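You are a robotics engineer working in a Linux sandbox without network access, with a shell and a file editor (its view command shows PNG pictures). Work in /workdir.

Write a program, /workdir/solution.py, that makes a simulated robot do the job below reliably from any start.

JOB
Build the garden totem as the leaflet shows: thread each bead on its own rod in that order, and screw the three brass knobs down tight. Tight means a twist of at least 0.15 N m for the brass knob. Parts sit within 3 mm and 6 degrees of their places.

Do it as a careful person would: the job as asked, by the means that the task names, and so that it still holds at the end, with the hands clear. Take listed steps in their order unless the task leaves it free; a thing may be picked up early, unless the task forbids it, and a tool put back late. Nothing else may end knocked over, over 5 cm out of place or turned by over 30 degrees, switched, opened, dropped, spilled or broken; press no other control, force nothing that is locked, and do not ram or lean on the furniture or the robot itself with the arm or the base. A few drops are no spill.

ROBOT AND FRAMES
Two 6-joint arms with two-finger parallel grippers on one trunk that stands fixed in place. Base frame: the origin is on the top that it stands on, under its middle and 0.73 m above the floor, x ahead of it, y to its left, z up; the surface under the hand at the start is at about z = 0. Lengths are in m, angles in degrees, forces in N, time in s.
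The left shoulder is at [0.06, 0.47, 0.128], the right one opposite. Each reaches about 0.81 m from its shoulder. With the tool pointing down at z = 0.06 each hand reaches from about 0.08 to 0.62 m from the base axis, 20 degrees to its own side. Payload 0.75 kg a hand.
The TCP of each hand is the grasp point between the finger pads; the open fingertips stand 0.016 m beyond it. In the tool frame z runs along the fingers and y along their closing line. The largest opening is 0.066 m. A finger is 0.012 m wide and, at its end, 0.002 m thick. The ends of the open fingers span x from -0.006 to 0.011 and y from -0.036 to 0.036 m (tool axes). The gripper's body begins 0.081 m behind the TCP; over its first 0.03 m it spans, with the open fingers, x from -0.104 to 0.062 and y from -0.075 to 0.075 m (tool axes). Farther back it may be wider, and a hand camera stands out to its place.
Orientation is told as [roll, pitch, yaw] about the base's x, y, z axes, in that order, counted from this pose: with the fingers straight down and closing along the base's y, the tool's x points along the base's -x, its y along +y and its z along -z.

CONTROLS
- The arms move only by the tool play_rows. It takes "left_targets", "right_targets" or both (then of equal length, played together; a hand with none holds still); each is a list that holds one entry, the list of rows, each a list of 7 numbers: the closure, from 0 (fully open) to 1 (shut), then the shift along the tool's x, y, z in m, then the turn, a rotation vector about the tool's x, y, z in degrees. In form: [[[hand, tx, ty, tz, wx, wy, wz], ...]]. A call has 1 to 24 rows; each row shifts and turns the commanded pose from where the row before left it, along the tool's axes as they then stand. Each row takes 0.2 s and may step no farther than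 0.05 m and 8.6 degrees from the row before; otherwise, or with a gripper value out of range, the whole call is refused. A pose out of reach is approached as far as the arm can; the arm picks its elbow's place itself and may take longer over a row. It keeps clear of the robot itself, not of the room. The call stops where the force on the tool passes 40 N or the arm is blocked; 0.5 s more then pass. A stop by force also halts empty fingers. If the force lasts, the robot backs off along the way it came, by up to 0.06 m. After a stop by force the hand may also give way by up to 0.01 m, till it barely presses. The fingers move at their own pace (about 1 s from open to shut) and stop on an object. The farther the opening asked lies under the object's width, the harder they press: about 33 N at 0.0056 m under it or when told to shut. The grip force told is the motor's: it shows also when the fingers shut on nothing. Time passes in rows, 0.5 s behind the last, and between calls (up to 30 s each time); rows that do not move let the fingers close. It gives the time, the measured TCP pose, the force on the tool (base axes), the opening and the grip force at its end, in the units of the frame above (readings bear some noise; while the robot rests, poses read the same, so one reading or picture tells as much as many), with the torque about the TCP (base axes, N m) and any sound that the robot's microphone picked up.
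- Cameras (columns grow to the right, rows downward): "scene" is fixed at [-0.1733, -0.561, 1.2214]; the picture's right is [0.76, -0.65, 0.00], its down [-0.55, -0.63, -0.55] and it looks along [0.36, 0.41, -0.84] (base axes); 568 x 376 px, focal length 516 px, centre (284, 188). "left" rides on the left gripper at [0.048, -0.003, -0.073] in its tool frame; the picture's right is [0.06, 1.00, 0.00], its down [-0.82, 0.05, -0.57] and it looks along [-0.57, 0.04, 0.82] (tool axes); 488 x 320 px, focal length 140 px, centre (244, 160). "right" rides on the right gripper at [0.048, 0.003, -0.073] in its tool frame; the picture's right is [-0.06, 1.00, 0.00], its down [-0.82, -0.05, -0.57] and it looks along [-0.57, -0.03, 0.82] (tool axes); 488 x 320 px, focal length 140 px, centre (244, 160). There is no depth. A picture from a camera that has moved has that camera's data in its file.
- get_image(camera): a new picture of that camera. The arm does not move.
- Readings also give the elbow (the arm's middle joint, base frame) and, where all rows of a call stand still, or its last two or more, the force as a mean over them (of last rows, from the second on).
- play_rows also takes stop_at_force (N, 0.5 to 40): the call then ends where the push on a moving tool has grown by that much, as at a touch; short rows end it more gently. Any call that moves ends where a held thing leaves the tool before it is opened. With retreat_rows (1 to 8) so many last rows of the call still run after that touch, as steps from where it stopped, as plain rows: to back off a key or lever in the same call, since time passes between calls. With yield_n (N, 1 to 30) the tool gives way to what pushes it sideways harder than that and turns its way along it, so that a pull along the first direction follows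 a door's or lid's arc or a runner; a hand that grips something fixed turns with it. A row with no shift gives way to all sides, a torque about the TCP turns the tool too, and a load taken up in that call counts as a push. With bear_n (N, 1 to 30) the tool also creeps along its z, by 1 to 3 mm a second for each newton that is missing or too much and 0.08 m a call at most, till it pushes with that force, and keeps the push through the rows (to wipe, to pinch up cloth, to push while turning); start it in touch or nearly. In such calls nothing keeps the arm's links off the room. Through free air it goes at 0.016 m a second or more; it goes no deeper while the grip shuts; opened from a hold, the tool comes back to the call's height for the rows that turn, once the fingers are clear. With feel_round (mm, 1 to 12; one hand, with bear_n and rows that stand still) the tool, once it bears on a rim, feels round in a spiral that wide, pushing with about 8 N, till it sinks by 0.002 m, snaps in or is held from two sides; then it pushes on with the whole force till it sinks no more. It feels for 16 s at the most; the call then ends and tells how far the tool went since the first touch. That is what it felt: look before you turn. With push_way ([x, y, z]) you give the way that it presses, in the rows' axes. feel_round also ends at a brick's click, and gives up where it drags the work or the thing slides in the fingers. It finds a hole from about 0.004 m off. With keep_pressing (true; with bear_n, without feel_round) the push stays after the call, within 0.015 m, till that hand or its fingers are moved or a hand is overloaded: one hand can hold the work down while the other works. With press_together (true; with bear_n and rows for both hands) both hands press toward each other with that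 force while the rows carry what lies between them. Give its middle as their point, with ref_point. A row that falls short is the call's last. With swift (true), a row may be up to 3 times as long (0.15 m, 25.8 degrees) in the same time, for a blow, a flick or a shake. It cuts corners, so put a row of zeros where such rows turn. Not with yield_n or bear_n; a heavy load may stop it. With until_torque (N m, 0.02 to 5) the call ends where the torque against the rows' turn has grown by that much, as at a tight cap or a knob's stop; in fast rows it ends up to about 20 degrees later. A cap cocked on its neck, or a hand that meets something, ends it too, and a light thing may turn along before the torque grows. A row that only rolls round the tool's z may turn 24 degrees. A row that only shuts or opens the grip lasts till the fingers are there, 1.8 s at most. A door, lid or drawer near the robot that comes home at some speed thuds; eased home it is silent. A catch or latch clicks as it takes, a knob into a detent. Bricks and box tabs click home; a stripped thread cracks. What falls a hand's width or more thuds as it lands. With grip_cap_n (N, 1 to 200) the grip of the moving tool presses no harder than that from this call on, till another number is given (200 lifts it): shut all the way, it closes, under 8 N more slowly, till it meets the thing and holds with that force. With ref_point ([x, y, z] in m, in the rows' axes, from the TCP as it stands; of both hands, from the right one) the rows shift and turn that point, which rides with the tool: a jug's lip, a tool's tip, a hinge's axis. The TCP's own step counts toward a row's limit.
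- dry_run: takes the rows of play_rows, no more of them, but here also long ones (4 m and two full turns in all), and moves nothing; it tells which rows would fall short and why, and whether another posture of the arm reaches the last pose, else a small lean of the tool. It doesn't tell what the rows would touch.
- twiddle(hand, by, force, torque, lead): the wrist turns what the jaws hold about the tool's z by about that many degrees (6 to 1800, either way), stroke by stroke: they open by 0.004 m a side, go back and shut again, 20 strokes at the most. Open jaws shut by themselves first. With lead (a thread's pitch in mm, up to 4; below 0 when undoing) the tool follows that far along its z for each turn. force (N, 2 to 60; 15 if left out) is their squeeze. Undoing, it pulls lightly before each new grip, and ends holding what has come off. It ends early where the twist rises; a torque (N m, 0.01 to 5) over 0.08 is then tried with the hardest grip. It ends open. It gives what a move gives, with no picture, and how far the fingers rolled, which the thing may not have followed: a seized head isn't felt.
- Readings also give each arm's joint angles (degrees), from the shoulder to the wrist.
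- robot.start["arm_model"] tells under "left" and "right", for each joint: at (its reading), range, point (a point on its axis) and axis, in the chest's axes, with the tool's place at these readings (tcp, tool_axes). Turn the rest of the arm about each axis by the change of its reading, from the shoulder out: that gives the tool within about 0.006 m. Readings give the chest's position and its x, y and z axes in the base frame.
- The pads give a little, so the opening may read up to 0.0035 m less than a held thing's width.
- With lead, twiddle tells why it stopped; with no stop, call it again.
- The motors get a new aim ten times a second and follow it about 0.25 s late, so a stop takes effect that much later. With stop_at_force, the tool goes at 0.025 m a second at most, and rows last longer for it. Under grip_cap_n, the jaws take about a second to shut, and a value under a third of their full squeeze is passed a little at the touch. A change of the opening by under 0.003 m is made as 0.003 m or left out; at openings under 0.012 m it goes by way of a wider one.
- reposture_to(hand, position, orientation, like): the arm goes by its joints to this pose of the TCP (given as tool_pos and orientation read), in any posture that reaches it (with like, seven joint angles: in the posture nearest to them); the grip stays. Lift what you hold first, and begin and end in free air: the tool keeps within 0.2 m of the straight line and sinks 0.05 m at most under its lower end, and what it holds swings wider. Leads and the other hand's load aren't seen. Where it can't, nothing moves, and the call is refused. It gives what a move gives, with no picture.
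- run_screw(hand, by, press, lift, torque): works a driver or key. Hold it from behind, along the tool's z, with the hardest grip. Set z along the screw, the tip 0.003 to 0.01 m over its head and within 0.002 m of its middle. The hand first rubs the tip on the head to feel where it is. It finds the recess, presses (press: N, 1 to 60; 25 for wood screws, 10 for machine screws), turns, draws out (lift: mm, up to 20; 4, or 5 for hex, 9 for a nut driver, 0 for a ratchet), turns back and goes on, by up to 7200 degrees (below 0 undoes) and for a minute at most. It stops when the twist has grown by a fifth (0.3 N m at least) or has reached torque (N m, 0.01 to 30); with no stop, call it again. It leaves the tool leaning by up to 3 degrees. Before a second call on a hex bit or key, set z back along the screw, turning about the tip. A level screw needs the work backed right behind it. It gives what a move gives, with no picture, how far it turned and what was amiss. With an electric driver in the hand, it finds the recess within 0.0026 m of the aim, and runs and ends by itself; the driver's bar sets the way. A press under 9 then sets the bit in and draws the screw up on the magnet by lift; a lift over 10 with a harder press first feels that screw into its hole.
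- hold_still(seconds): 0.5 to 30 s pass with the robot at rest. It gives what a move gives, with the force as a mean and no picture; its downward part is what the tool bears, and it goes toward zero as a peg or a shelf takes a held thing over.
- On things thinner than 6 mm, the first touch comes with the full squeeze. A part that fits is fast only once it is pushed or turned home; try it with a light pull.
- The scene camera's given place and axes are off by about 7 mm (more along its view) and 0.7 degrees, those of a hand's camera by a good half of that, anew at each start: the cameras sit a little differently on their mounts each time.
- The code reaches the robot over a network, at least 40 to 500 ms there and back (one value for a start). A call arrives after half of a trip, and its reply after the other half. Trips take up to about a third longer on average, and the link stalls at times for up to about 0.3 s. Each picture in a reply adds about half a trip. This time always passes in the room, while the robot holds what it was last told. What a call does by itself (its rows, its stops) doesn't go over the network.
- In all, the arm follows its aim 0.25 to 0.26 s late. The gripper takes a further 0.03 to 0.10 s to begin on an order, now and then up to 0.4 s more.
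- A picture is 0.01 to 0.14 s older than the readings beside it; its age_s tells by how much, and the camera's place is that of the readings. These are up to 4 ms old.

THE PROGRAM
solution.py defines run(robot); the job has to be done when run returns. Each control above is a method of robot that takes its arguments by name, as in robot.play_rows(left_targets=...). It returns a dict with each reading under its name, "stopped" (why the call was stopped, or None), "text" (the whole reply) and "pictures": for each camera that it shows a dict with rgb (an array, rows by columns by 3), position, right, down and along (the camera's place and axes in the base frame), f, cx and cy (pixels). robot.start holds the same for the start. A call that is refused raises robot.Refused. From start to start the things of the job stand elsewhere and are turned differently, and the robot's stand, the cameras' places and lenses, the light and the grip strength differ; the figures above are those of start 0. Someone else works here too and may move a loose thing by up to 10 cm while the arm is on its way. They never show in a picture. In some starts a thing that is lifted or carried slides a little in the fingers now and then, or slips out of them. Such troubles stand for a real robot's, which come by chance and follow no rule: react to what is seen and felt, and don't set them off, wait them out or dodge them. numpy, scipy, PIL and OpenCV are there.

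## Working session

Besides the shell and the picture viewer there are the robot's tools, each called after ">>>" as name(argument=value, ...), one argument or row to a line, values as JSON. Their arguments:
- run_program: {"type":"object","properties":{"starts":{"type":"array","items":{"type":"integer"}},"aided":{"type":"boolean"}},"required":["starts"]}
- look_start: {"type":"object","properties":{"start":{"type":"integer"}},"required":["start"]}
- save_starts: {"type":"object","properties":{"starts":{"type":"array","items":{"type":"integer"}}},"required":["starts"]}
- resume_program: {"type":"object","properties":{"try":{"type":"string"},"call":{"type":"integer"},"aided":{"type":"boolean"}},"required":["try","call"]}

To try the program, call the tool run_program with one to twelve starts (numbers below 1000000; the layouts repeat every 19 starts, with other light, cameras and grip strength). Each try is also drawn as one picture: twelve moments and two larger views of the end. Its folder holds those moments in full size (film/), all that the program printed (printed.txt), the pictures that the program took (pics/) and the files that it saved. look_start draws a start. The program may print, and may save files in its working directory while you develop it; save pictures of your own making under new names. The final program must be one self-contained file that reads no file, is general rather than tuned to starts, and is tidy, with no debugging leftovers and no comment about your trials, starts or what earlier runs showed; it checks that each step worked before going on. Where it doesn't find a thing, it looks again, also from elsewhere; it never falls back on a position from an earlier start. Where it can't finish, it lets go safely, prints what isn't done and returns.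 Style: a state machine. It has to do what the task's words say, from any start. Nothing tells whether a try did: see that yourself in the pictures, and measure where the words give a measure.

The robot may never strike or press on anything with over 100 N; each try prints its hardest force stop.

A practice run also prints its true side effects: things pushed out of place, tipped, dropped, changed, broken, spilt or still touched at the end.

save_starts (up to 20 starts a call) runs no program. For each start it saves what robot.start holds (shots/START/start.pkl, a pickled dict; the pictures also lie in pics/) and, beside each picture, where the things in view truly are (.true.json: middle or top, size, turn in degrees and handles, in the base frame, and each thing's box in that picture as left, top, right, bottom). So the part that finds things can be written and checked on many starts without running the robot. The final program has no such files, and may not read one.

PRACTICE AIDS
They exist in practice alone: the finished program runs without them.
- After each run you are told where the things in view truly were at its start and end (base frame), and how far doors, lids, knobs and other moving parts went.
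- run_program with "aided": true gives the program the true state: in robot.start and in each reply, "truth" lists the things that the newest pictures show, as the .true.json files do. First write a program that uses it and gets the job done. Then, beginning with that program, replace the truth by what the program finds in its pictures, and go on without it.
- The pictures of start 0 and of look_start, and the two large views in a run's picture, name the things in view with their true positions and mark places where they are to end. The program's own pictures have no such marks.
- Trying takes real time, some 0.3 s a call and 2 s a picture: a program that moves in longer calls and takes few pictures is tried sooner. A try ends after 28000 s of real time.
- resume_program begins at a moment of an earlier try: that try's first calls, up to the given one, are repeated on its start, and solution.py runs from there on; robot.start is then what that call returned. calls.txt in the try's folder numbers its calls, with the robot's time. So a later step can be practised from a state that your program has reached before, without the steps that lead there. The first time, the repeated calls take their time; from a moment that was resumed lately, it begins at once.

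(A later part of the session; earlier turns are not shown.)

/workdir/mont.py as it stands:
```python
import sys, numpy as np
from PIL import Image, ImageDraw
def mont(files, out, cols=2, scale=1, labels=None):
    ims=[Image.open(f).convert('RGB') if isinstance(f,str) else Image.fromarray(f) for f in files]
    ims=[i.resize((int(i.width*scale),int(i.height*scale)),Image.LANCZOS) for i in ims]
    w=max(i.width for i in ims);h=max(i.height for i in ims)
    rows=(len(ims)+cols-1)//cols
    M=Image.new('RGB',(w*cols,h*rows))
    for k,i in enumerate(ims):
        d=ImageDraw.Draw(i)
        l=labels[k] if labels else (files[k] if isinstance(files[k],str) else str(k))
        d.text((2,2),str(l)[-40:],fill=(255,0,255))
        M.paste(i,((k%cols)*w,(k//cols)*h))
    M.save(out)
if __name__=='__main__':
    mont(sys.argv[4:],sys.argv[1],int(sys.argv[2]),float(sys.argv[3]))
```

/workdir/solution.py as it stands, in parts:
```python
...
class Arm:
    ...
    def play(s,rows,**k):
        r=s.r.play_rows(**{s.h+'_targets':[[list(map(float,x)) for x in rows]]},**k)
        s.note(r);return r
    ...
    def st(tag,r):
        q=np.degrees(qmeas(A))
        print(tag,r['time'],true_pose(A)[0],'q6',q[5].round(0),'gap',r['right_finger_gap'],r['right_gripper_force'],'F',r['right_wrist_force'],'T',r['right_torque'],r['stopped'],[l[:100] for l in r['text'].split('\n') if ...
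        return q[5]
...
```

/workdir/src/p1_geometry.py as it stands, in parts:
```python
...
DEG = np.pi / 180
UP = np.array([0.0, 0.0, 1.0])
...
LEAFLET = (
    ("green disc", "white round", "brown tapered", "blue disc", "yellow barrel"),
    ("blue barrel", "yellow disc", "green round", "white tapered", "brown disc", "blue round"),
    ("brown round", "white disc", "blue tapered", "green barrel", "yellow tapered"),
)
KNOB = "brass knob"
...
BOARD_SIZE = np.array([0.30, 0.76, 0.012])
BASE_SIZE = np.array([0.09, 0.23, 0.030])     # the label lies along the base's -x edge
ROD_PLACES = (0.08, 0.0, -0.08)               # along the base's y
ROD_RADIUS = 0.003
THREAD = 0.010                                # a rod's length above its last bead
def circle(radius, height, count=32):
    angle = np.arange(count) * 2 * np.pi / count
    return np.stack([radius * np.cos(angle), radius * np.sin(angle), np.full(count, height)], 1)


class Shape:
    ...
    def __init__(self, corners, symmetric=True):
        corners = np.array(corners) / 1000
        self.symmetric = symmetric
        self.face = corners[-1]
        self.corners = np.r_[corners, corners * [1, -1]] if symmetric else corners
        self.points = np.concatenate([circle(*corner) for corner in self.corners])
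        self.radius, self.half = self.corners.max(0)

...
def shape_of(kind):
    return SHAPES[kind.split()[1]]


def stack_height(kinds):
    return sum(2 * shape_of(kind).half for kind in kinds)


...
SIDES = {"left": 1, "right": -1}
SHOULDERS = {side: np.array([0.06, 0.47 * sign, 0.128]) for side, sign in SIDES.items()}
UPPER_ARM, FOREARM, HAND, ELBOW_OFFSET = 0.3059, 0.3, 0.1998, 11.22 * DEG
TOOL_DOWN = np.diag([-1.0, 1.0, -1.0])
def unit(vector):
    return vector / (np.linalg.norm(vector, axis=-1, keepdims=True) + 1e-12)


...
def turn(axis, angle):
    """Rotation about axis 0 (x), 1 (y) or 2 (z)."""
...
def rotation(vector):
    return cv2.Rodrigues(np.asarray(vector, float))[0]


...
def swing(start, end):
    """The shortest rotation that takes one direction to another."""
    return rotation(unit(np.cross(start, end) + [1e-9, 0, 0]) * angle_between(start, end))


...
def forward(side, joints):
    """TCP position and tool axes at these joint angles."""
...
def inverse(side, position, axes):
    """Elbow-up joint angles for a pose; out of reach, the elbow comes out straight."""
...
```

View /workdir/v/m.png

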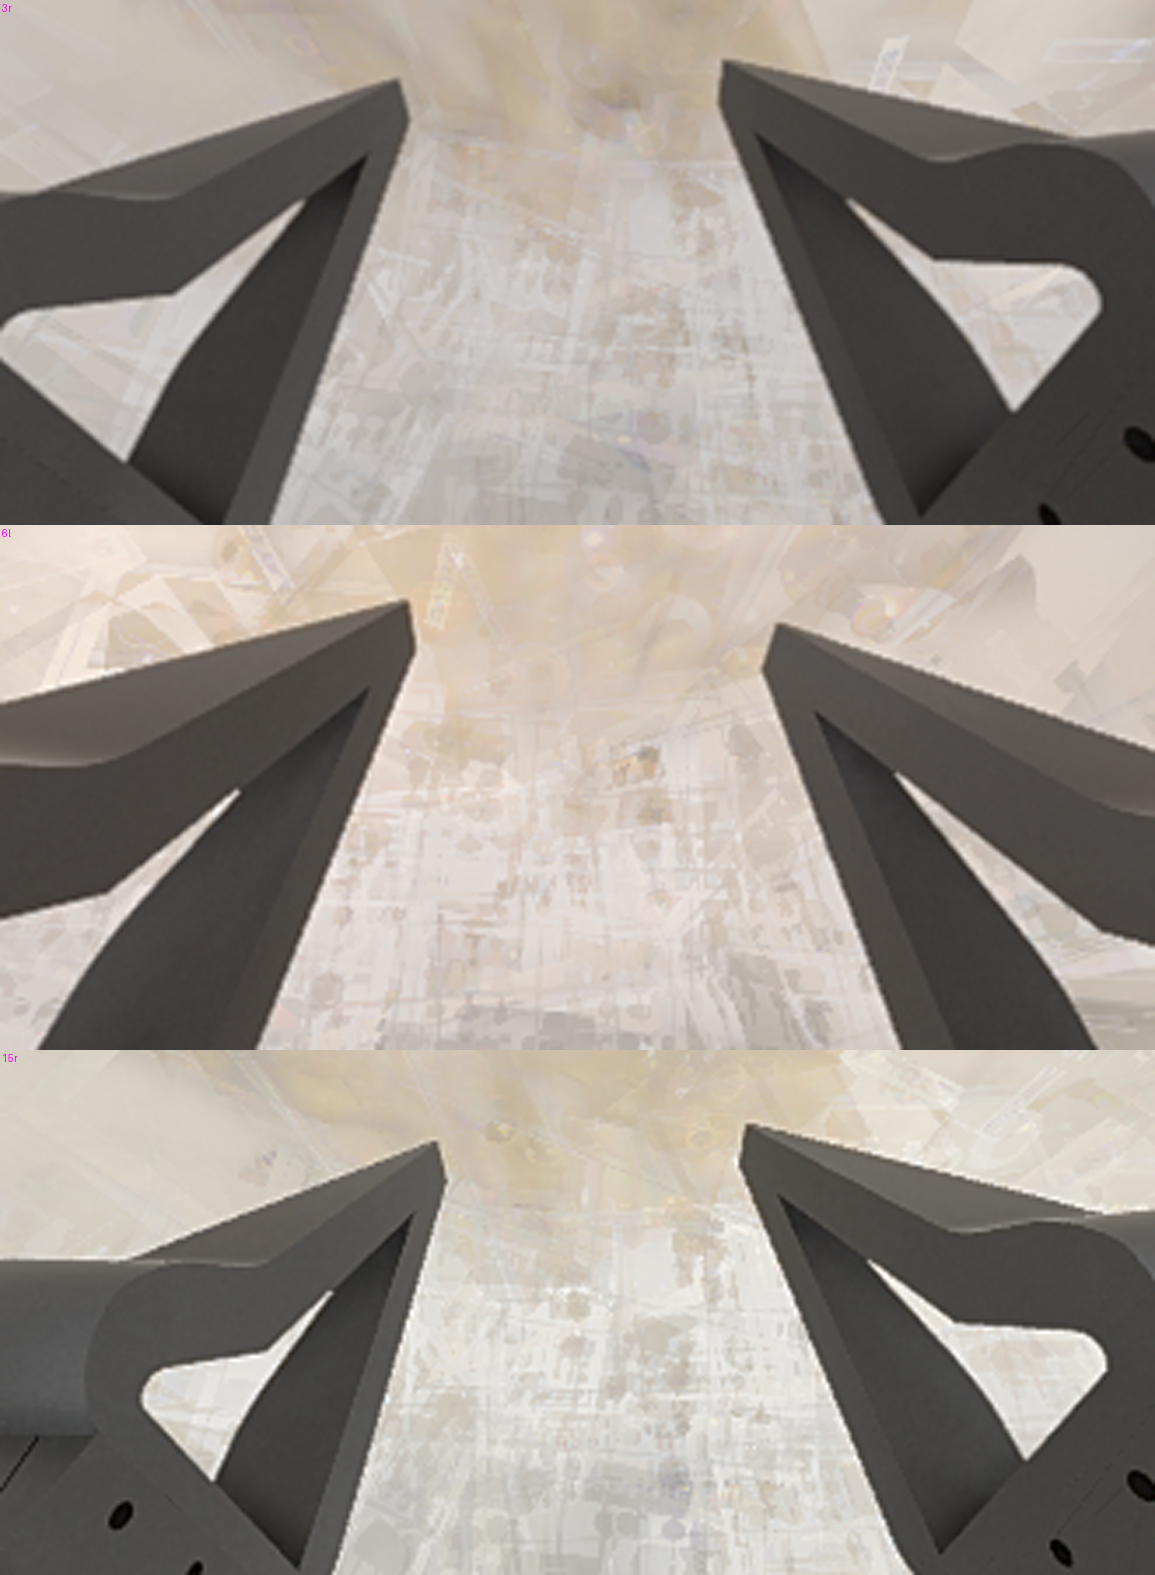

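```bash
cd /workdir && python col.py | head -9
```

```text
wood 5354 r-g [-0.09 -0.    0.05] g-b [-0.12 -0.    0.07] L [-0.58 -0.    0.17]
table 727 r-g [-0.15 -0.08 -0.06] g-b [-0.17 -0.14 -0.1 ] L [0.25 0.33 0.42]
base 1716 r-g [-0.14 -0.11 -0.07] g-b [-0.28 -0.24 -0.2 ] L [-1.25 -0.55 -0.23]
green 1824 r-g [-0.5  -0.42 -0.09] g-b [-0.06  0.04  0.09] L [-0.65 -0.32  0.04]
white 2643 r-g [-0.15 -0.11 -0.07] g-b [-0.2  -0.17 -0.12] L [-0.11  0.29  0.47]
brown 2467 r-g [0.05 0.23 0.3 ] g-b [-0.11  0.04  0.14] L [-1.   -0.69 -0.2 ]
blue 2615 r-g [-0.46 -0.36 -0.04] g-b [-0.74 -0.67 -0.28] L [-0.79 -0.48 -0.1 ]
yellow 1231 r-g [-0.04  0.09  0.11] g-b [0.07 0.64 0.76] L [-0.37 -0.18  0.25]
ring 3223 r-g [-0.01  0.02  0.06] g-b [-0.03  0.01  0.06] L [-0.34  0.07  0.19]
```

View /workdir/v/a.png

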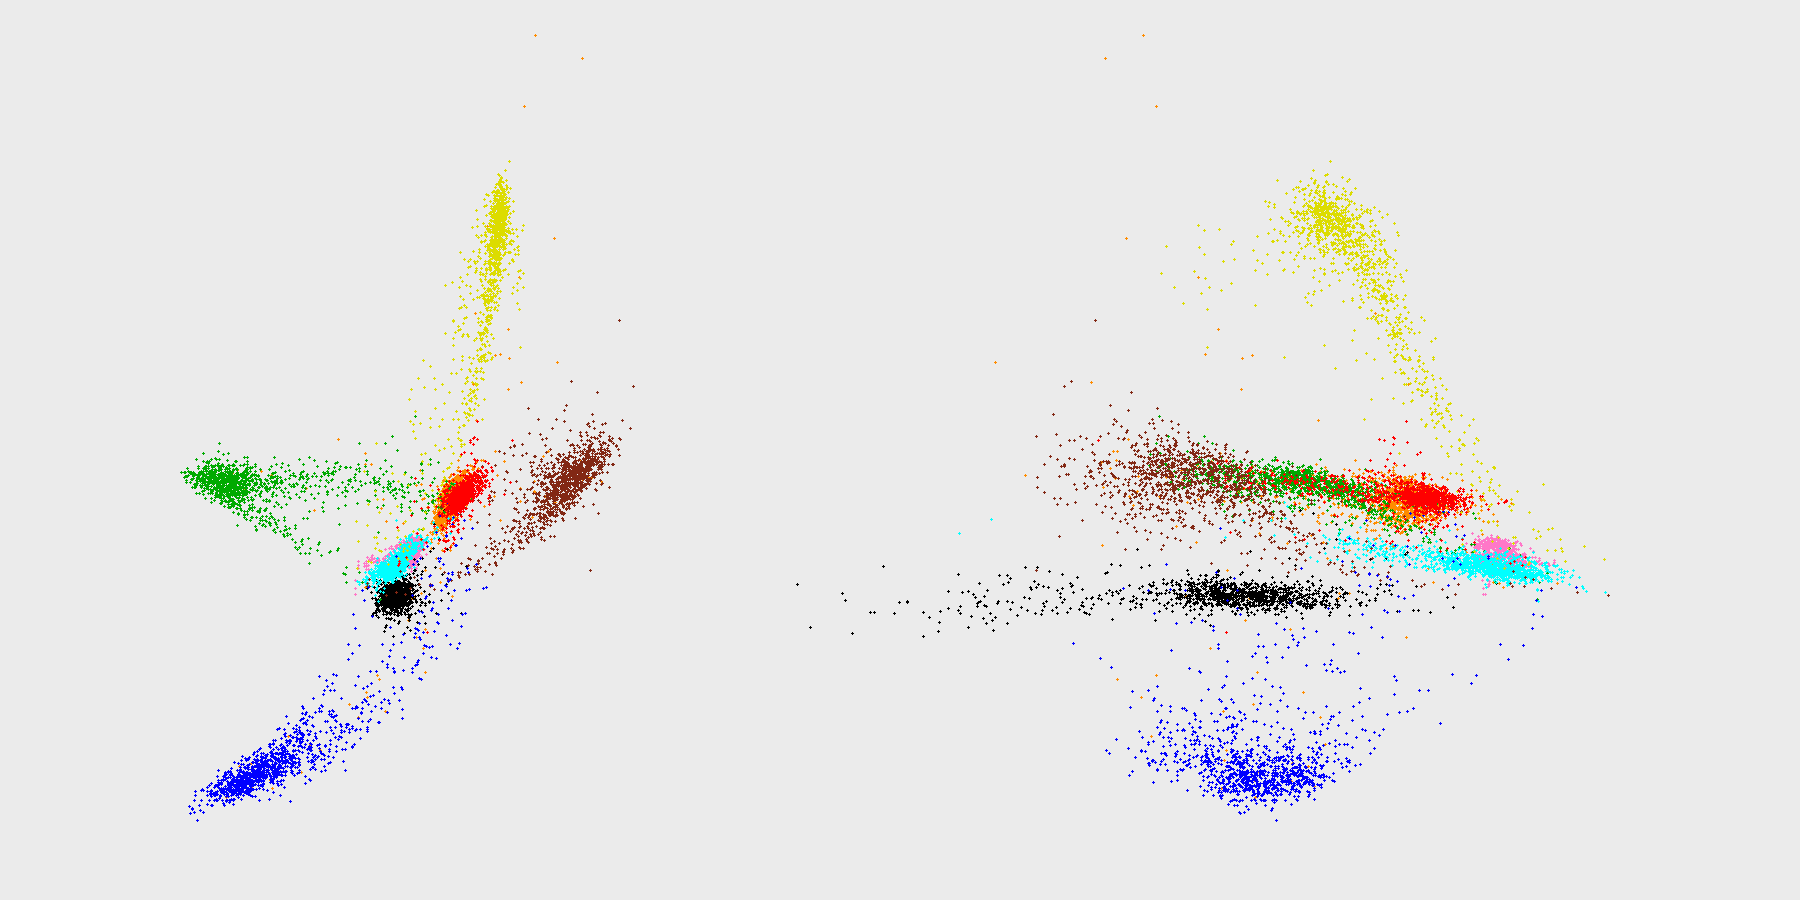

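```bash
cd /workdir && python - <<'E'
import pickle,numpy as np
L=pickle.load(open('runs/011_start3/log.pkl','rb'))
r=[r for r in L if r.get('pictures') and 'state' in r][3]
print({k:(v if k not in('pictures','state','truth') else '..') for k,v in r.items()})
print({k:v for k,v in list(r['pictures'].values())[0].items() if k!='rgb'})
r=[r for r in L if not r.get('pictures')][10]
print({k:v for k,v in r.items() if k not in('truth','cmd')})
E
ls runs/011_start3 runs/011_start3/pics | head -30; head -c 600 runs/011_start3/calls.txt
```

```text
{'stopped': None, 'text': 'taken', 'taken': '', 'truth': '..', 'pictures': '..', 'state': '..'}
{'position': array([ 0.4734, -0.1005,  0.1013]), 'right': array([-0.9995,  0.0296,  0.0017]), 'down': array([0.025 , 0.8099, 0.5861]), 'along': array([ 0.0159,  0.5859, -0.8102]), 'f': 140.0, 'cx': 244.0, 'cy': 160.0, 'age_s': 0.052}
{'stopped': None, 'text': "time: 40.2\nleft_tool_pos: [0.2483, 0.4297, 0.2603]\nleft_orientation: [3.2, 0.6, -1.3]\nleft_wrist_force: [1.0, 0.1, -0.4]\nleft_mean force: [0.81, -0.4, 0.22]\nleft_torque: [0.01, 0.0, 0.01]\nleft_finger_gap: 0.0659\nleft_gripper_force: 0.2\nleft_joint angles: [15.1, -30.3, 0.0, 112.1, -3.0, 99.6, 13.3]\nleft_elbow: [-0.0361, 0.4958, 0.4169]\nright_tool_pos: [0.4741, -0.051, 0.0288]\nright_orientation: [0.1, -0.8, 91.7]\nright_wrist_force: [1.3, 0.9, 11.2]\nright_mean force: [-3.59, -3.28, 9.9]\nright_torque: [-0.06, 0.08, 0.01]\nright_finger_gap: 0.0245\nright_gripper_force: 12.3\nright_joint angles: [45.1, 58.9, 0.0, 31.7, 0.6, 88.9, -46.6]\nright_elbow: [0.2629, -0.2659, 0.2318]\nright joints allow a turn about the tool's z of: [220.0, -120.0]\nchest position: [-0.0001, -0.0001, 0.1279]\nchest axes: [[1.0, 0.0, 0.0002], [0.0, 1.0, 0.0], [-0.0002, 0.0, 1.0]]", 'time': 40.2, 'left_tool_pos':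 [0.2483, 0.4297, 0.2603], 'left_orientation': [3.2, 0.6, -1.3], 'left_wrist_force': [1.0, 0.1, -0.4], 'left_mean force': [0.81, -0.4, 0.22], 'left_torque': [0.01, 0.0, 0.01], 'left_finger_gap': 0.0659, 'left_gripper_force': 0.2, 'left_joint angles': [15.1, -30.3, 0.0, 112.1, -3.0, 99.6, 13.3], 'left_elbow': [-0.0361, 0.4958, 0.4169], 'right_tool_pos': [0.4741, -0.051, 0.0288], 'right_orientation': [0.1, -0.8, 91.7], 'right_wrist_force': [1.3, 0.9, 11.2], 'right_mean force': [-3.59, -3.28, 9.9], 'right_torque': [-0.06, 0.08, 0.01], 'right_finger_gap': 0.0245, 'right_gripper_force': 12.3, 'right_joint angles': [45.1, 58.9, 0.0, 31.7, 0.6, 88.9, -46.6], 'right_elbow': [0.2629, -0.2659, 0.2318], "right joints allow a turn about the tool's z of": [220.0, -120.0], 'chest position': [-0.0001, -0.0001, 0.1279], 'chest axes': [[1.0, 0.0, 0.0002], [0.0, 1.0, 0.0], [-0.0002, 0.0, 1.0]], 'pictures': {}}
runs/011_start3:
calls.txt
film
film.png
log.pkl
pics
printed.txt
solution.py

runs/011_start3/pics:
000_left.json
000_left.png
000_right.json
000_right.png
000_scene.json
000_scene.png
107_right.json
107_right.png
112_right.json
112_right.png
116_right.json
116_right.png
119_right.json
119_right.png
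121_right.json
121_right.png
128_right.json
128_right.png
131_right.json
131_right.png
1 1.4 s reposture_to
2 3.1 s reposture_to
3 3.4 s dry_run
4 3.6 s dry_run
5 3.8 s dry_run
6 4.0 s dry_run
7 4.2 s dry_run
8 4.4 s dry_run
9 4.6 s dry_run
10 4.9 s dry_run
11 5.1 s dry_run
12 5.3 s dry_run
13 5.5 s dry_run
14 5.7 s dry_run
15 6.0 s dry_run
16 6.1 s dry_run
17 6.4 s dry_run
18 6.6 s dry_run
19 6.9 s dry_run
20 7.1 s dry_run
21 7.3 s dry_run
22 7.5 s dry_run
23 7.7 s dry_run
24 7.9 s dry_run
25 8.1 s dry_run
26 8.3 s dry_run
27 8.5 s dry_run
28 8.7 s dry_run
29 9.0 s dry_run
30 9.2 s dry_run
31 9.4 s dry_run
32 9.6 s dry_run
33 9.8 s dry_run
34 10.0 s dry_run
35 10.2 s dry_run
36
```

```bash
cd /workdir && cat > src/p2_vision.py <<'E'


# ---------------------------------------------------------------------------------------------
# Pictures, and fitting known solids to the edges in them
# ---------------------------------------------------------------------------------------------

def ramp(value, low, high):
    return np.clip((value - low) / (high - low), 0, 1)


# How well a colour suits a material, from its log redness, yellowness and lightness against wood.
MATERIALS = {
    "green": lambda r, y, light: ramp(-r, 0.12, 0.3) * ramp(0.6 * y - r, 0.1, 0.3),
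    "blue": lambda r, y, light: ramp(-y, 0.28, 0.5),
    "brown": lambda r, y, light: ramp(r - 0.5 * y, 0.05, 0.15) * ramp(r, 0, 0.1),
    "yellow": lambda r, y, light: ramp(y, 0.15, 0.4),
    "brass": lambda r, y, light: ramp(y, 0.12, 0.35),
    "white": lambda r, y, light: (ramp(-r - y, 0.08, 0.2) * ramp(light, -0.7, -0.3)
                                  * ramp(-np.hypot(r, y), -0.42, -0.3)),
    "wood": lambda r, y, light: ramp(-np.hypot(r, y), -0.17, -0.09),
    "slate": lambda r, y, light: (ramp(-r - y, 0.1, 0.25) * ramp(-light, -0.1, 0.15)
                                  * ramp(-np.hypot(r, y), -0.5, -0.38)),
    "dark": lambda r, y, light: ramp(-light, 0.2, 1.1),
}

# Two edges of a finger that meet its tip, as the hand camera sees them; y counts from the pad.
FINGER_EDGES = np.array([[0.016, 0.016, -0.02], [0.009, 0.001, 0.016],
                         [-0.003, 0.001, 0.016], [-0.022, 0.0, -0.03]])
FINGER_ROOT = np.array([[0.022, 0.09, -0.04], [0.02, 0.09, -0.07], [-0.04, 0.0, -0.07]])


class Unknown:
    """Six numbers that a fit may change; each is held to zero by its spread."""

    def __init__(self, spread):
        self.loosen(spread)

    def loosen(self, spread):
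        self.spread, self.value = np.array(spread, float), np.zeros(6)

    def shift(self, step):
        self.value = self.value + step


class Calibration:
    """How one arm's joints and its camera differ from what the readings say."""

    def __init__(self, side, picture, position, axes):
        self.side = side
        self.camera_position = (picture["position"] - position) @ axes
        self.camera_axes = axes.T @ picture_axes(picture)
        self.joints = Unknown(np.array([1, 1, 1, 2.5, 2.5, 2.5]) * DEG)
        self.mount = Unknown([0.005] * 3 + [0.5 * DEG] * 3)
        self.wood = np.log([150.0, 129.0, 104.0])


def picture_axes(picture):
    return np.stack([picture["right"], picture["down"], picture["along"]], 1)


class View:
    """A hand camera's picture, placed by the arm's calibration."""

    def __init__(self, calibration, picture, gap):
        self.calibration, self.gap = calibration, gap
        self.rgb = picture["rgb"].astype(np.float32)
        self.size = np.array(self.rgb.shape[1::-1])
        self.focal, self.centre = picture["f"], np.array([picture["cx"], picture["cy"]]) - 0.5
        axes = picture_axes(picture) @ calibration.camera_axes.T
        position = picture["position"] - axes @ calibration.camera_position
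        self.reading = inverse(calibration.side, position, axes)
        self.play = Unknown([0.08 * DEG] * 6)
        self.place()

    def place(self):
        calibration, mount = self.calibration, self.calibration.mount.value
        self.joints = self.reading + calibration.joints.value + self.play.value
        self.tool_position, self.tool_axes = forward(calibration.side, self.joints)
        self.position = self.tool_position + self.tool_axes @ (calibration.camera_position
                                                               + mount[:3])
        self.axes = self.tool_axes @ rotation(mount[3:]) @ calibration.camera_axes

    def project(self, points):
        local = (points - self.position) @ self.axes
        depth = local[..., 2]
        return self.centre + self.focal * local[..., :2] / np.maximum(depth, 1e-3)[..., None], depth

    def rays(self, pixels):
        flat = (pixels - self.centre) / self.focal
        return flat @ self.axes[:, :2].T + self.axes[:, 2]

    def on_level(self, pixels, height):
        rays = self.rays(pixels)
        return self.position + rays * (height - self.position[2]) / np.minimum(rays[..., 2:], -0.05)

    def sample(self, pixels):
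        return cv2.remap(self.rgb, pixels.astype(np.float32), None, cv2.INTER_LINEAR,
                         borderMode=cv2.BORDER_REPLICATE)

    def tint(self, colours):
        red, green, blue = np.moveaxis(np.log(colours + 4) - self.calibration.wood, -1, 0)
        return red - green, green - blue, (red + green + blue) / 3

    def finger(self, points, sign):
        return self.tool_position + ((points + [0, self.gap / 2, 0]) * [1, sign, 1]) @ self.tool_axes.T

    def cover(self, bodies=(), fingers=True):
        """For each pixel, the height of the highest solid in it: what is lower is hidden there."""
        solids = [(contour.level, contour.points) for body in bodies
                  for contour in body.contours(self) if contour.solid]
        if fingers:
            solids += [(np.inf, self.finger(np.r_[FINGER_EDGES, FINGER_ROOT], sign))
                       for sign in (1, -1)]
        cover = np.full(self.rgb.shape[:2], -1, np.float32)
        for level, points in sorted(solids, key=lambda solid: solid[0]):
            pixels, depth = self.project(points)
            if np.sum(depth > 0.01) >= 3:
                hull = cv2.convexHull(pixels[depth > 0.01].round().astype(np.int32))
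                cv2.fillConvexPoly(cover, hull, float(level))
                cv2.polylines(cover, [hull], True, float(level), 7 if level == np.inf else 3)
        cover[:2] = cover[-16:] = cover[:, :2] = cover[:, -2:] = np.inf
        return cover

    def sees(self, points, cover, level):
        pixels, depth = self.project(points)
        cells = np.clip(pixels.round(), 0, self.size - 1).astype(int)
        return (depth > 0.02) & (cover[cells[..., 1], cells[..., 0]] <= level + 0.004)


@dataclass
class Contour:
    """An edge to look for: the outline of some points, with the materials on its two sides."""
    points: np.ndarray
    level: float
    inside: str = None
    outside: str = None
    trust: float = 0.0        # what an edge counts for that has other colours beside it
    solid: bool = False
    closed: bool = True


class Body(Unknown):
    """A rigid thing; a fit shifts and turns it along the base's axes."""
    held = False

    def __init__(self, position, axes=np.eye(3), spread=np.zeros(6)):
        super().__init__(spread)
        self.position, self.axes = np.array(position, float), axes

    def shift(self, step):
        super().shift(step)
        self.position, self.axes = self.position + step[:3], rotation(step[3:]) @ self.axes

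    def world(self, points):
        return self.position + points @ self.axes.T

    def local(self, points):
        return (points - self.position) @ self.axes


class Part(Body):
    """A bead or a knob."""

    def __init__(self, kind, position, axis=UP, spread=np.zeros(6)):
        super().__init__(position, swing(UP, axis), spread)
        self.kind, self.colour, self.shape = kind, kind.split()[0], shape_of(kind)

    @property
    def axis(self):
        return self.axes[:, 2]

    @property
    def tilt(self):
        return np.arccos(np.clip(abs(self.axis[2]) if self.shape.symmetric else self.axis[2], -1, 1))

    def contours(self, view):
        level, (radius, height) = self.position[2], self.shape.face
        trust = 0.25 if self.colour == "white" else 0.0
        found = [Contour(self.world(self.shape.points), level, self.colour, None, trust, True)]
        for end in (height, -height)[:1 + self.shape.symmetric]:
            sight = view.position - self.position - end * self.axis
            facing = np.sign(end) * unit(sight) @ self.axis
            if facing > 0.35 and self.shape.symmetric:
                found.append(Contour(self.world(circle(radius, end)), level, None, self.colour))
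            if facing > 0.5:
                found.append(Contour(self.world(circle(*self.shape.hole * [1, np.sign(end)])),
                                     level, "dark"))
        return found


def box_points(size):
    """Points along the edges of a box's top and bottom, with the origin in the middle of its top."""
    run = np.linspace(-0.5, 0.5, 12)
    ring = [(u, v) for w in run for u, v in ((w, 0.5), (w, -0.5), (0.5, w), (-0.5, w))]
    return np.array([(u, v, drop) for u, v in ring for drop in (0, -1)]) * size


class Board(Body):
    POINTS = box_points(BOARD_SIZE)

    def contours(self, view):
        return [Contour(self.world(self.POINTS), 0.0, "wood")]


class Base(Body):
    """The totem's base with its rods; stacks holds the kinds that each rod bears."""
    POINTS = box_points(BASE_SIZE)

    def __init__(self, position, axes, spread):
        super().__init__(position, axes, spread)
        self.stacks = [[] for _ in LEAFLET]

    def on_rod(self, rod, height):
        return self.world(np.array([0, ROD_PLACES[rod], height]))

    def tip(self, rod):
        return self.on_rod(rod, stack_height(LEAFLET[rod]) + THREAD)

    def top(self, rod):
        return self.on_rod(rod, stack_height(self.stacks[rod]))

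    def contours(self, view):
        found = [Contour(self.world(self.POINTS), self.position[2], "slate", "wood", solid=True)]
        for rod, stack in enumerate(self.stacks):
            if KNOB not in stack:
                ends = [end + circle(ROD_RADIUS, 0, 12) for end in (self.top(rod), self.tip(rod))]
                found.append(Contour(np.concatenate(ends), self.tip(rod)[2], trust=0.5, solid=True))
        return found


class Fingers(Body):
    """The open fingers: they ride with the camera, so they show how it is mounted."""
    held = True

    def contours(self, view):
        return [Contour(view.finger(FINGER_EDGES, sign)[::sign], 0.0, "dark", closed=False)
                for sign in (1, -1)]


def trace(view, contour, cover, reach):
    """Search across a contour for its edge in the picture, by up to reach pixels either way.

    Gives points on the contour, their normals in the picture, how far out the edge lies there
    and how clear it is; None if too little of the contour is in sight.
    """
    pixels, depth = view.project(contour.points)
    order = np.flatnonzero(depth > 0.02)
    if len(order) < 3:
        return None
    if contour.closed:
        hull = cv2.convexHull(pixels[order].astype(np.float32), returnPoints=False)[:, 0]
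        order = order[np.r_[hull, hull[0]]]
    steps = np.diff(pixels[order], axis=0)
    arc = np.r_[0, np.cumsum(np.hypot(*steps.T) + 1e-9)]
    marks = np.arange(0.5, arc[-1], np.clip(arc[-1] / 48, 1.5, 5))
    edge = np.searchsorted(arc, marks) - 1
    share = ((marks - arc[edge]) / np.diff(arc)[edge])[:, None]
    points = contour.points[order[edge]] * (1 - share) + contour.points[order[edge + 1]] * share
    seen = view.sees(points, cover, contour.level)
    if seen.sum() < 6:
        return None
    points, normals = points[seen], unit(steps[edge[seen], ::-1] * [1, -1])

    offsets = np.arange(-2 * reach - 4, 2 * reach + 5) / 2
    colours = view.sample(view.project(points)[0][:, None] + offsets[:, None] * normals[:, None])
    inner, outer = colours[:, 2:-6] + colours[:, 3:-5], colours[:, 5:-3] + colours[:, 6:-2]
    contrast = np.linalg.norm(outer - inner, axis=2) / ((outer + inner).mean(2) + 120)
    gate, tint = np.full(contrast.shape, contour.trust), view.tint(colours)
    for material, sign in ((contour.inside, 1), (contour.outside, -1)):
        if material:
            suits = MATERIALS[material](*tint)
            suits = (suits[:, :-2] + suits[:, 1:-1] + suits[:, 2:]) / 3
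            gate = np.maximum(gate, sign * (suits[:, :-6] - suits[:, 6:]))
    offsets, rows = offsets[4:-4], np.arange(len(points))
    merit = np.sqrt(contrast) * gate * np.exp(-0.5 * (offsets / reach) ** 2)
    best = np.clip(merit.argmax(1), 1, len(offsets) - 2)
    for _ in range(2):
        best = np.clip(best - 1 + np.argmax([contrast[rows, best + k] for k in (-1, 0, 1)], 0),
                       1, len(offsets) - 2)
    before, peak, after = (contrast[rows, best + k] for k in (-1, 0, 1))
    bend = np.minimum(before - 2 * peak + after, -1e-6)
    found = offsets[best] + np.clip((before - after) / (4 * bend), -0.5, 0.5)
    return points, normals, found, gate[rows, best] * ramp(peak, 0.01, 0.08)


def wrenches(view, points, normals):
    """How many pixels each point moves along its normal per shift and turn about the origin."""
    local = (points - view.position) @ view.axes
    depth = local[:, 2:]
    slope = np.c_[normals, -np.sum(normals * local[:, :2] / depth, 1)] * view.focal / depth
    push = slope @ view.axes.T
    return np.c_[push, np.cross(points, push)]


def twists(centre, axes):
    """Columns for shifts along these axes and turns about them, through the centre."""
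    return np.block([[axes, np.cross(centre, axes.T).T], [np.zeros((3, 3)), axes]])


def adjust(bodies, views, reaches, others=(), calibrate=False):
    """Move the bodies, and with calibrate the cameras, till their contours lie on the edges."""
    held = any(body.held for body in bodies)
    unknowns = [body for body in bodies if body.spread.any()]
    if calibrate:
        calibrations = list(dict.fromkeys(view.calibration for view in views))
        unknowns += [u for c in calibrations for u in (c.joints, c.mount)]
        unknowns += [view.play for view in views]
    slots = {unknown: np.arange(6) + 6 * k for k, unknown in enumerate(unknowns)}
    stiffness = np.concatenate([np.maximum(u.spread, 1e-6) ** -2.0 for u in unknowns])
    covers = [{False: view.cover(others), True: view.cover(fingers=False) if held else None}
              for view in views]
    for reach in reaches:
        terms = []
        for (view, cover), body in product(zip(views, covers), bodies):
            traces = [trace(view, contour, cover[body.held], reach) for contour in body.contours(view)]
            if not any(traces):
                continue
            points, normals, found, clear = map(np.concatenate, zip(*filter(None, traces)))
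            motions = {body: twists(body.position, np.eye(3))} if body in slots else {}
            if calibrate:
                motions[view.calibration.mount] = -twists(view.position, view.tool_axes)
            if calibrate and not body.held:
                joints = -joint_twists(view.calibration.side, view.joints)
                motions[view.calibration.joints] = motions[view.play] = joints
            terms.append((np.concatenate([slots[unknown] for unknown in motions]),
                          wrenches(view, points, normals) @ np.hstack(list(motions.values())),
                          found, clear))
        pull = -stiffness * np.concatenate([unknown.value for unknown in unknowns])
        step = np.zeros(len(pull))
        for scale in (reach, reach / 2, reach / 4):
            matrix, vector = np.diag(stiffness), pull.copy()
            for columns, jacobian, found, clear in terms:
                miss = (found - jacobian @ step[columns]) / max(scale, 0.5)
                weighted = jacobian.T * (2 * clear / (1 + miss ** 2))
                matrix[np.ix_(columns, columns)] += weighted @ jacobian
                vector[columns] += weighted @ found
            step = np.linalg.solve(matrix, vector)
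        for unknown, slot in slots.items():
            unknown.shift(step[slot])
        for view in views if calibrate else ():
            view.place()


def agreement(body, views, others=()):
    """The share, from 0 to 1, of a body's visible contours that lie on clear edges."""
    marks = []
    for view in views:
        cover = view.cover(fingers=False) if body.held else view.cover(others)
        traces = filter(None, (trace(view, contour, cover, 2) for contour in body.contours(view)))
        marks += [clear * np.exp(-(found / 1.1) ** 2) for _, _, found, clear in traces]
    return float(np.concatenate(marks).mean()) if marks else 0.0
E
python - <<'E'
s=open('/workdir/src/p1_geometry.py').read()
s=s.replace('''        self.face = corners[-1]
''','''        self.face = corners[-1]
        self.hole = np.array([0.0039, self.face[1] - np.sign(self.face[1]) * 0.0015])
''')
s+='''

def joint_twists(side, joints):
    """Columns that tell how each joint moves the hand: shift at the origin, then turn."""
    q = joints
    waist = turn(2, q[0])
    forearm = waist @ turn(1, q[1] + q[2])
    hand = forearm @ turn(2, q[3]) @ turn(1, q[4])
    elbow = SHOULDERS[side] + UPPER_ARM * (waist @ turn(1, q[1] + ELBOW_OFFSET))[:, 2]
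    wrist = elbow + FOREARM * forearm[:, 2]
    axes = np.array([UP, waist[:, 1], waist[:, 1], forearm[:, 2], hand[:, 1], hand[:, 2]])
    points = np.array([SHOULDERS[side]] * 2 + [elbow] + [wrist] * 3)
    return np.r_[np.cross(points, axes).T, axes.T]
'''
open('/workdir/src/p1_geometry.py','w').write(s)
E
cat > build.py <<'E'
import glob,sys
def source():
    return ''.join(open(f).read() for f in sorted(glob.glob('/workdir/src/p*.py')))
if __name__=='__main__':
    s=source()
    open('/workdir/totem.py','w').write(s)
    if len(sys.argv)>1:
        open('/workdir/solution.py','w').write(s+(open('/workdir/src/dev.py').read() if sys.argv[1]=='dev' else ''))
    print(len(s.split('\n')),'lines')
E
cat > dev.py <<'E'
import os
os.environ['OPENBLAS_NUM_THREADS']='1'
import pickle,time,sys
import totem as T
from totem import *
from mont import mont
cv2.setNumThreads(1)
np.set_printoptions(precision=4,suppress=True,linewidth=200)
def load(n,true_cal=False):
    G=pickle.load(open(f'/workdir/gt/{n}.pkl','rb'));st=G['start'];cals={}
    for h in SIDES:
        R=Rotation.from_euler('xyz',st[h+'_orientation'],degrees=True).as_matrix()@TOOL_DOWN
        c=cals[h]=Calibration(h,st['pictures'][h],np.array(st[h+'_tool_pos']),R)
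        if true_cal:
            x=G['cal'][h];c.joints.value=x[:6].copy();c.mount.value=np.r_[x[6:9],c.camera_axes@x[9:]]
    V=[View(cals[v['h']],v['pic'],0.0659) for v in G['views']]
    return G,cals,V
def draw(view,bodies,centre=None,half=40,zoom=5,others=(),reach=2):
    if centre is None: x0=y0=0;w,h=view.size
    else:
        p=view.project(np.array(centre))[0];x0,y0=int(p[0])-half,int(p[1])-half;w=h=2*half
    M=np.array([[zoom,0,-x0*zoom+(zoom-1)/2],[0,zoom,-y0*zoom+(zoom-1)/2]],float)
    im=np.clip(cv2.warpAffine(view.rgb,M,(int(w*zoom),int(h*zoom)),flags=cv2.INTER_CUBIC),0,255).astype(np.uint8)
    for b in bodies:
        cover=view.cover(fingers=False) if b.held else view.cover(others)
        for c in b.contours(view):
            t=trace(view,c,cover,reach)
            if t is None: continue
            px=view.project(t[0])[0]
            for p,n,f,cl in zip(px,*t[1:]):
                a=M@[*p,1];e=M@[*(p+n*f),1]
                cv2.circle(im,tuple((a*16).astype(int)),int(10+2*zoom),(255,0,0),-1,cv2.LINE_AA,4)
                if cl>0.15: cv2.circle(im,tuple((e*16).astype(int)),int(8+2*zoom),(0,255,255) if cl>0.5 else (255,0,255),-1,cv2.LINE_AA,4)
    return im
E
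python build.py
cat > t1.py <<'E'
from dev import *
def wood(cals,V):
    X=np.stack([*np.meshgrid(np.arange(0.25,0.44,0.01),np.arange(-0.3,0.31,0.01)),],-1).reshape(-1,2);X=np.c_[X,np.full(len(X),0.012)]
    for c in cals.values():
        S=[]
        for v in V:
            if v.calibration is c:
                m=v.sees(X,v.cover(),0)
                if m.any(): S.append(v.sample(v.project(X[m])[0][None])[0])
        l=np.log(np.concatenate(S)+4);c.wood=np.median(l-l.mean(1,keepdims=True),0)+np.median(l.mean(1))
def truth_bodies(G):
    P=[Part(k,[*t['centre'][:2],np.mean(t['foot_top_z'])],UP,[0.0004]*3+[0.005,0.005,0.01]) for k,t in G['parts'].items() if t['tilt'] in(0,180)]
    b=G['base'];B=Base([*b['centre'][:2],0.042],turn(2,(b['yaw']+90)*DEG),[0.001,0.001,0.0003,0.003,0.003,0.02])
    return P,B
if __name__=='__main__':
    G,cals,V=load(3,True);wood(cals,V)
    P,B=truth_bodies(G)
    t=time.time();adjust(P+[B],V,[3,2,2],P+[B],True);print(time.time()-t)
    for h in cals: print(cals[h].joints.value/DEG,cals[h].mount.value*1000,G['cal'][h][:6]/DEG,G['cal'][h][6:9]*1000)
    print([(p.kind,round(agreement(p,V,P+[B]),2)) for p in P],agreement(B,V,P+[B]),B.value)
    bd=Board([0.35,0,0.012],np.eye(3),[0.05,0.05,1e-4,1e-4,1e-4,0.05]);adjust([bd],V,[20,10,5,3],P+[B]);print(bd.position,bd.value)
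    F=Fingers(np.zeros(3))
    mont([draw(V[k],P+[B,bd,F],zoom=2,others=P+[B])[:480] for k in(15,13,21,3)],'v/m.png',2,1,list('abcd'))
E
python t1.py
```

```text
513 lines
4.838102340698242
[ 0.9961 -0.8429  0.6213 -2.9511 -1.2406 -0.6763] [ 9.3637  1.1362 -6.584   5.5207  2.5737 -0.7246] [ 0.7237 -0.7955  0.4768 -2.7761 -1.2771 -0.9213] [ 7.8393  1.4106 -5.8091]
[-0.0857  0.1477  0.2297 -0.7539  0.3158 -3.5929] [-1.7353  2.474  -7.4747 -1.6858  5.4023 -2.8939] [-0.2726  0.0793  0.1591 -0.6741  0.3554 -3.6678] [-3.0676  1.1667 -6.475 ]
[('green disc', 0.74), ('white round', 0.49), ('brown tapered', 0.71), ('blue barrel', 0.23), ('yellow disc', 0.66), ('green round', 0.51), ('white tapered', 0.65), ('brown disc', 0.73), ('blue round', 0.54), ('brown round', 0.55), ('white disc', 0.74), ('green barrel', 0.2)] 0.3503225456340677 [ 0.     -0.     -0.0016  0.001  -0.001   0.0003]
[0.3597 0.0143 0.012 ] [ 0.0097  0.0143 -0.      0.0001 -0.     -0.001 ]
```

View /workdir/v/m.png

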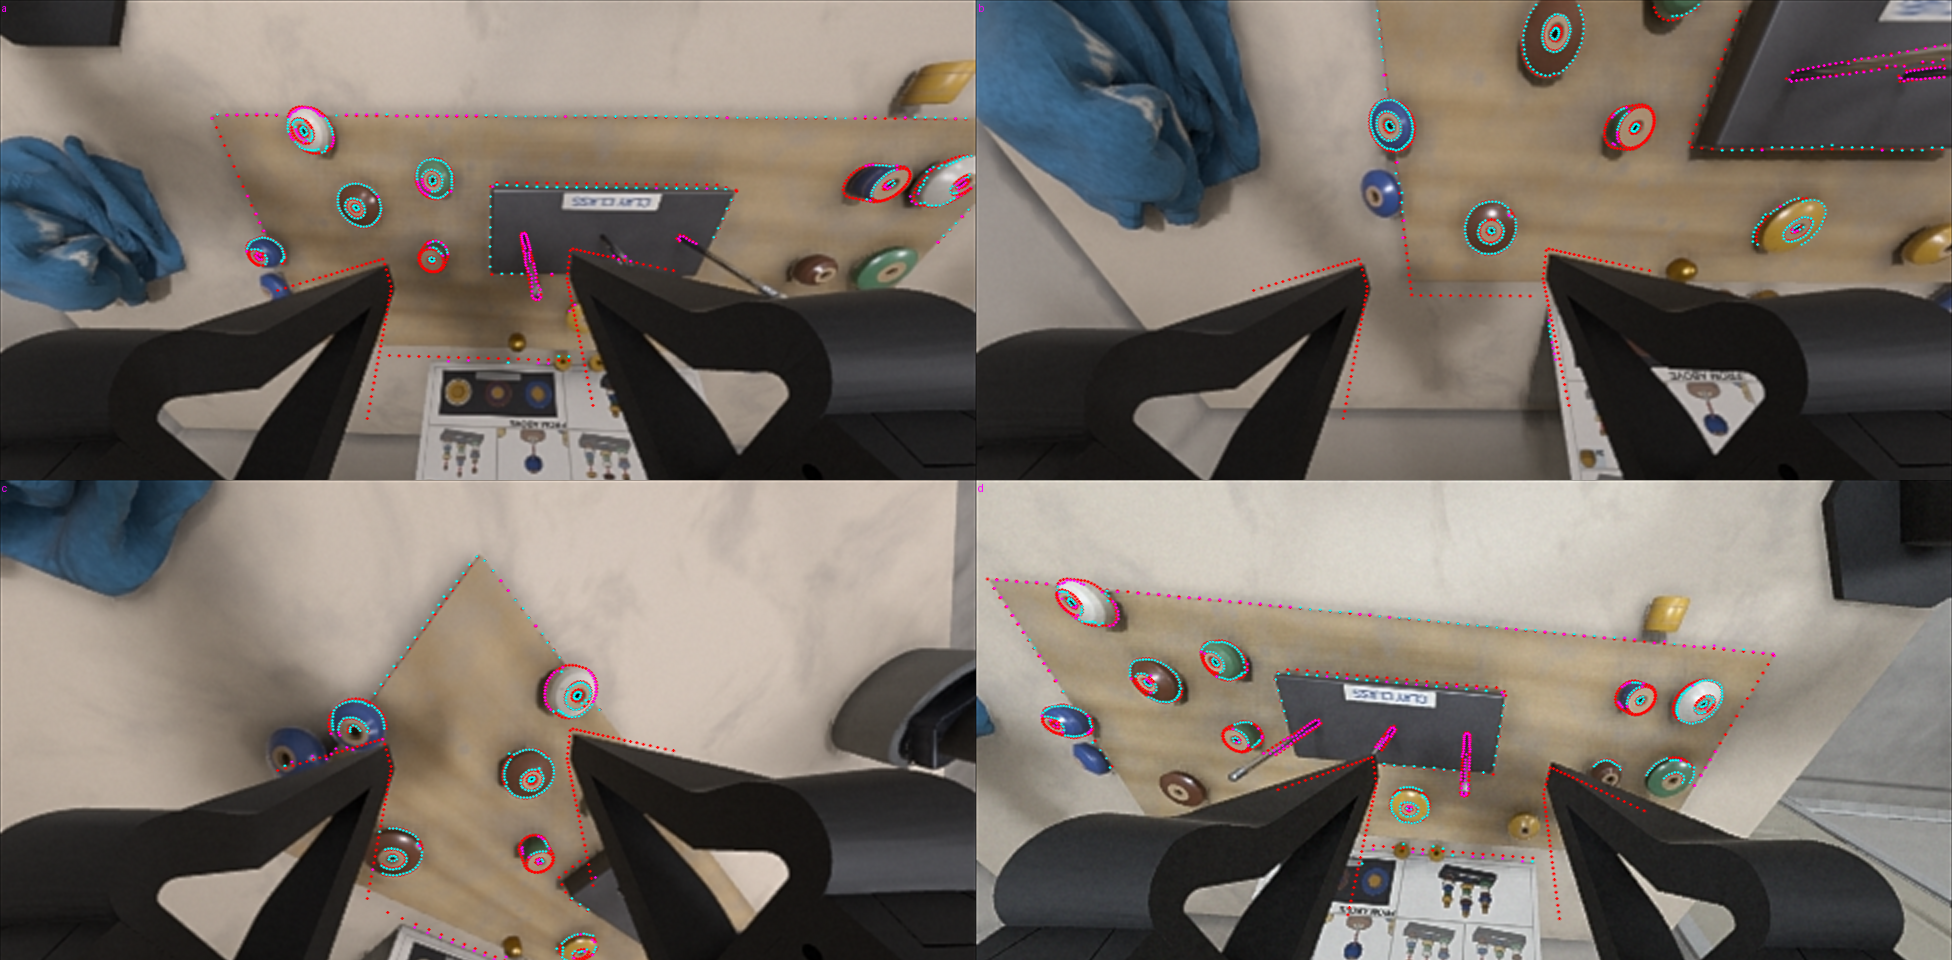

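```bash
cd /workdir && cat > t2.py <<'E'
from t1 import *
ims=[]
for n,k in((3,13),(3,19),(0,14),(0,2),(6,19),(6,7),(1,20),(13,8)):
    G,cals,V=load(n,True);P,B=truth_bodies(G)
    ims.append(draw(V[k],[],B.position+[0,0,0.03],75,3.2))
mont(ims,'v/m.png',4,1,list('abcdefgh'))
E
python t2.py
```

```text
(no output)
```

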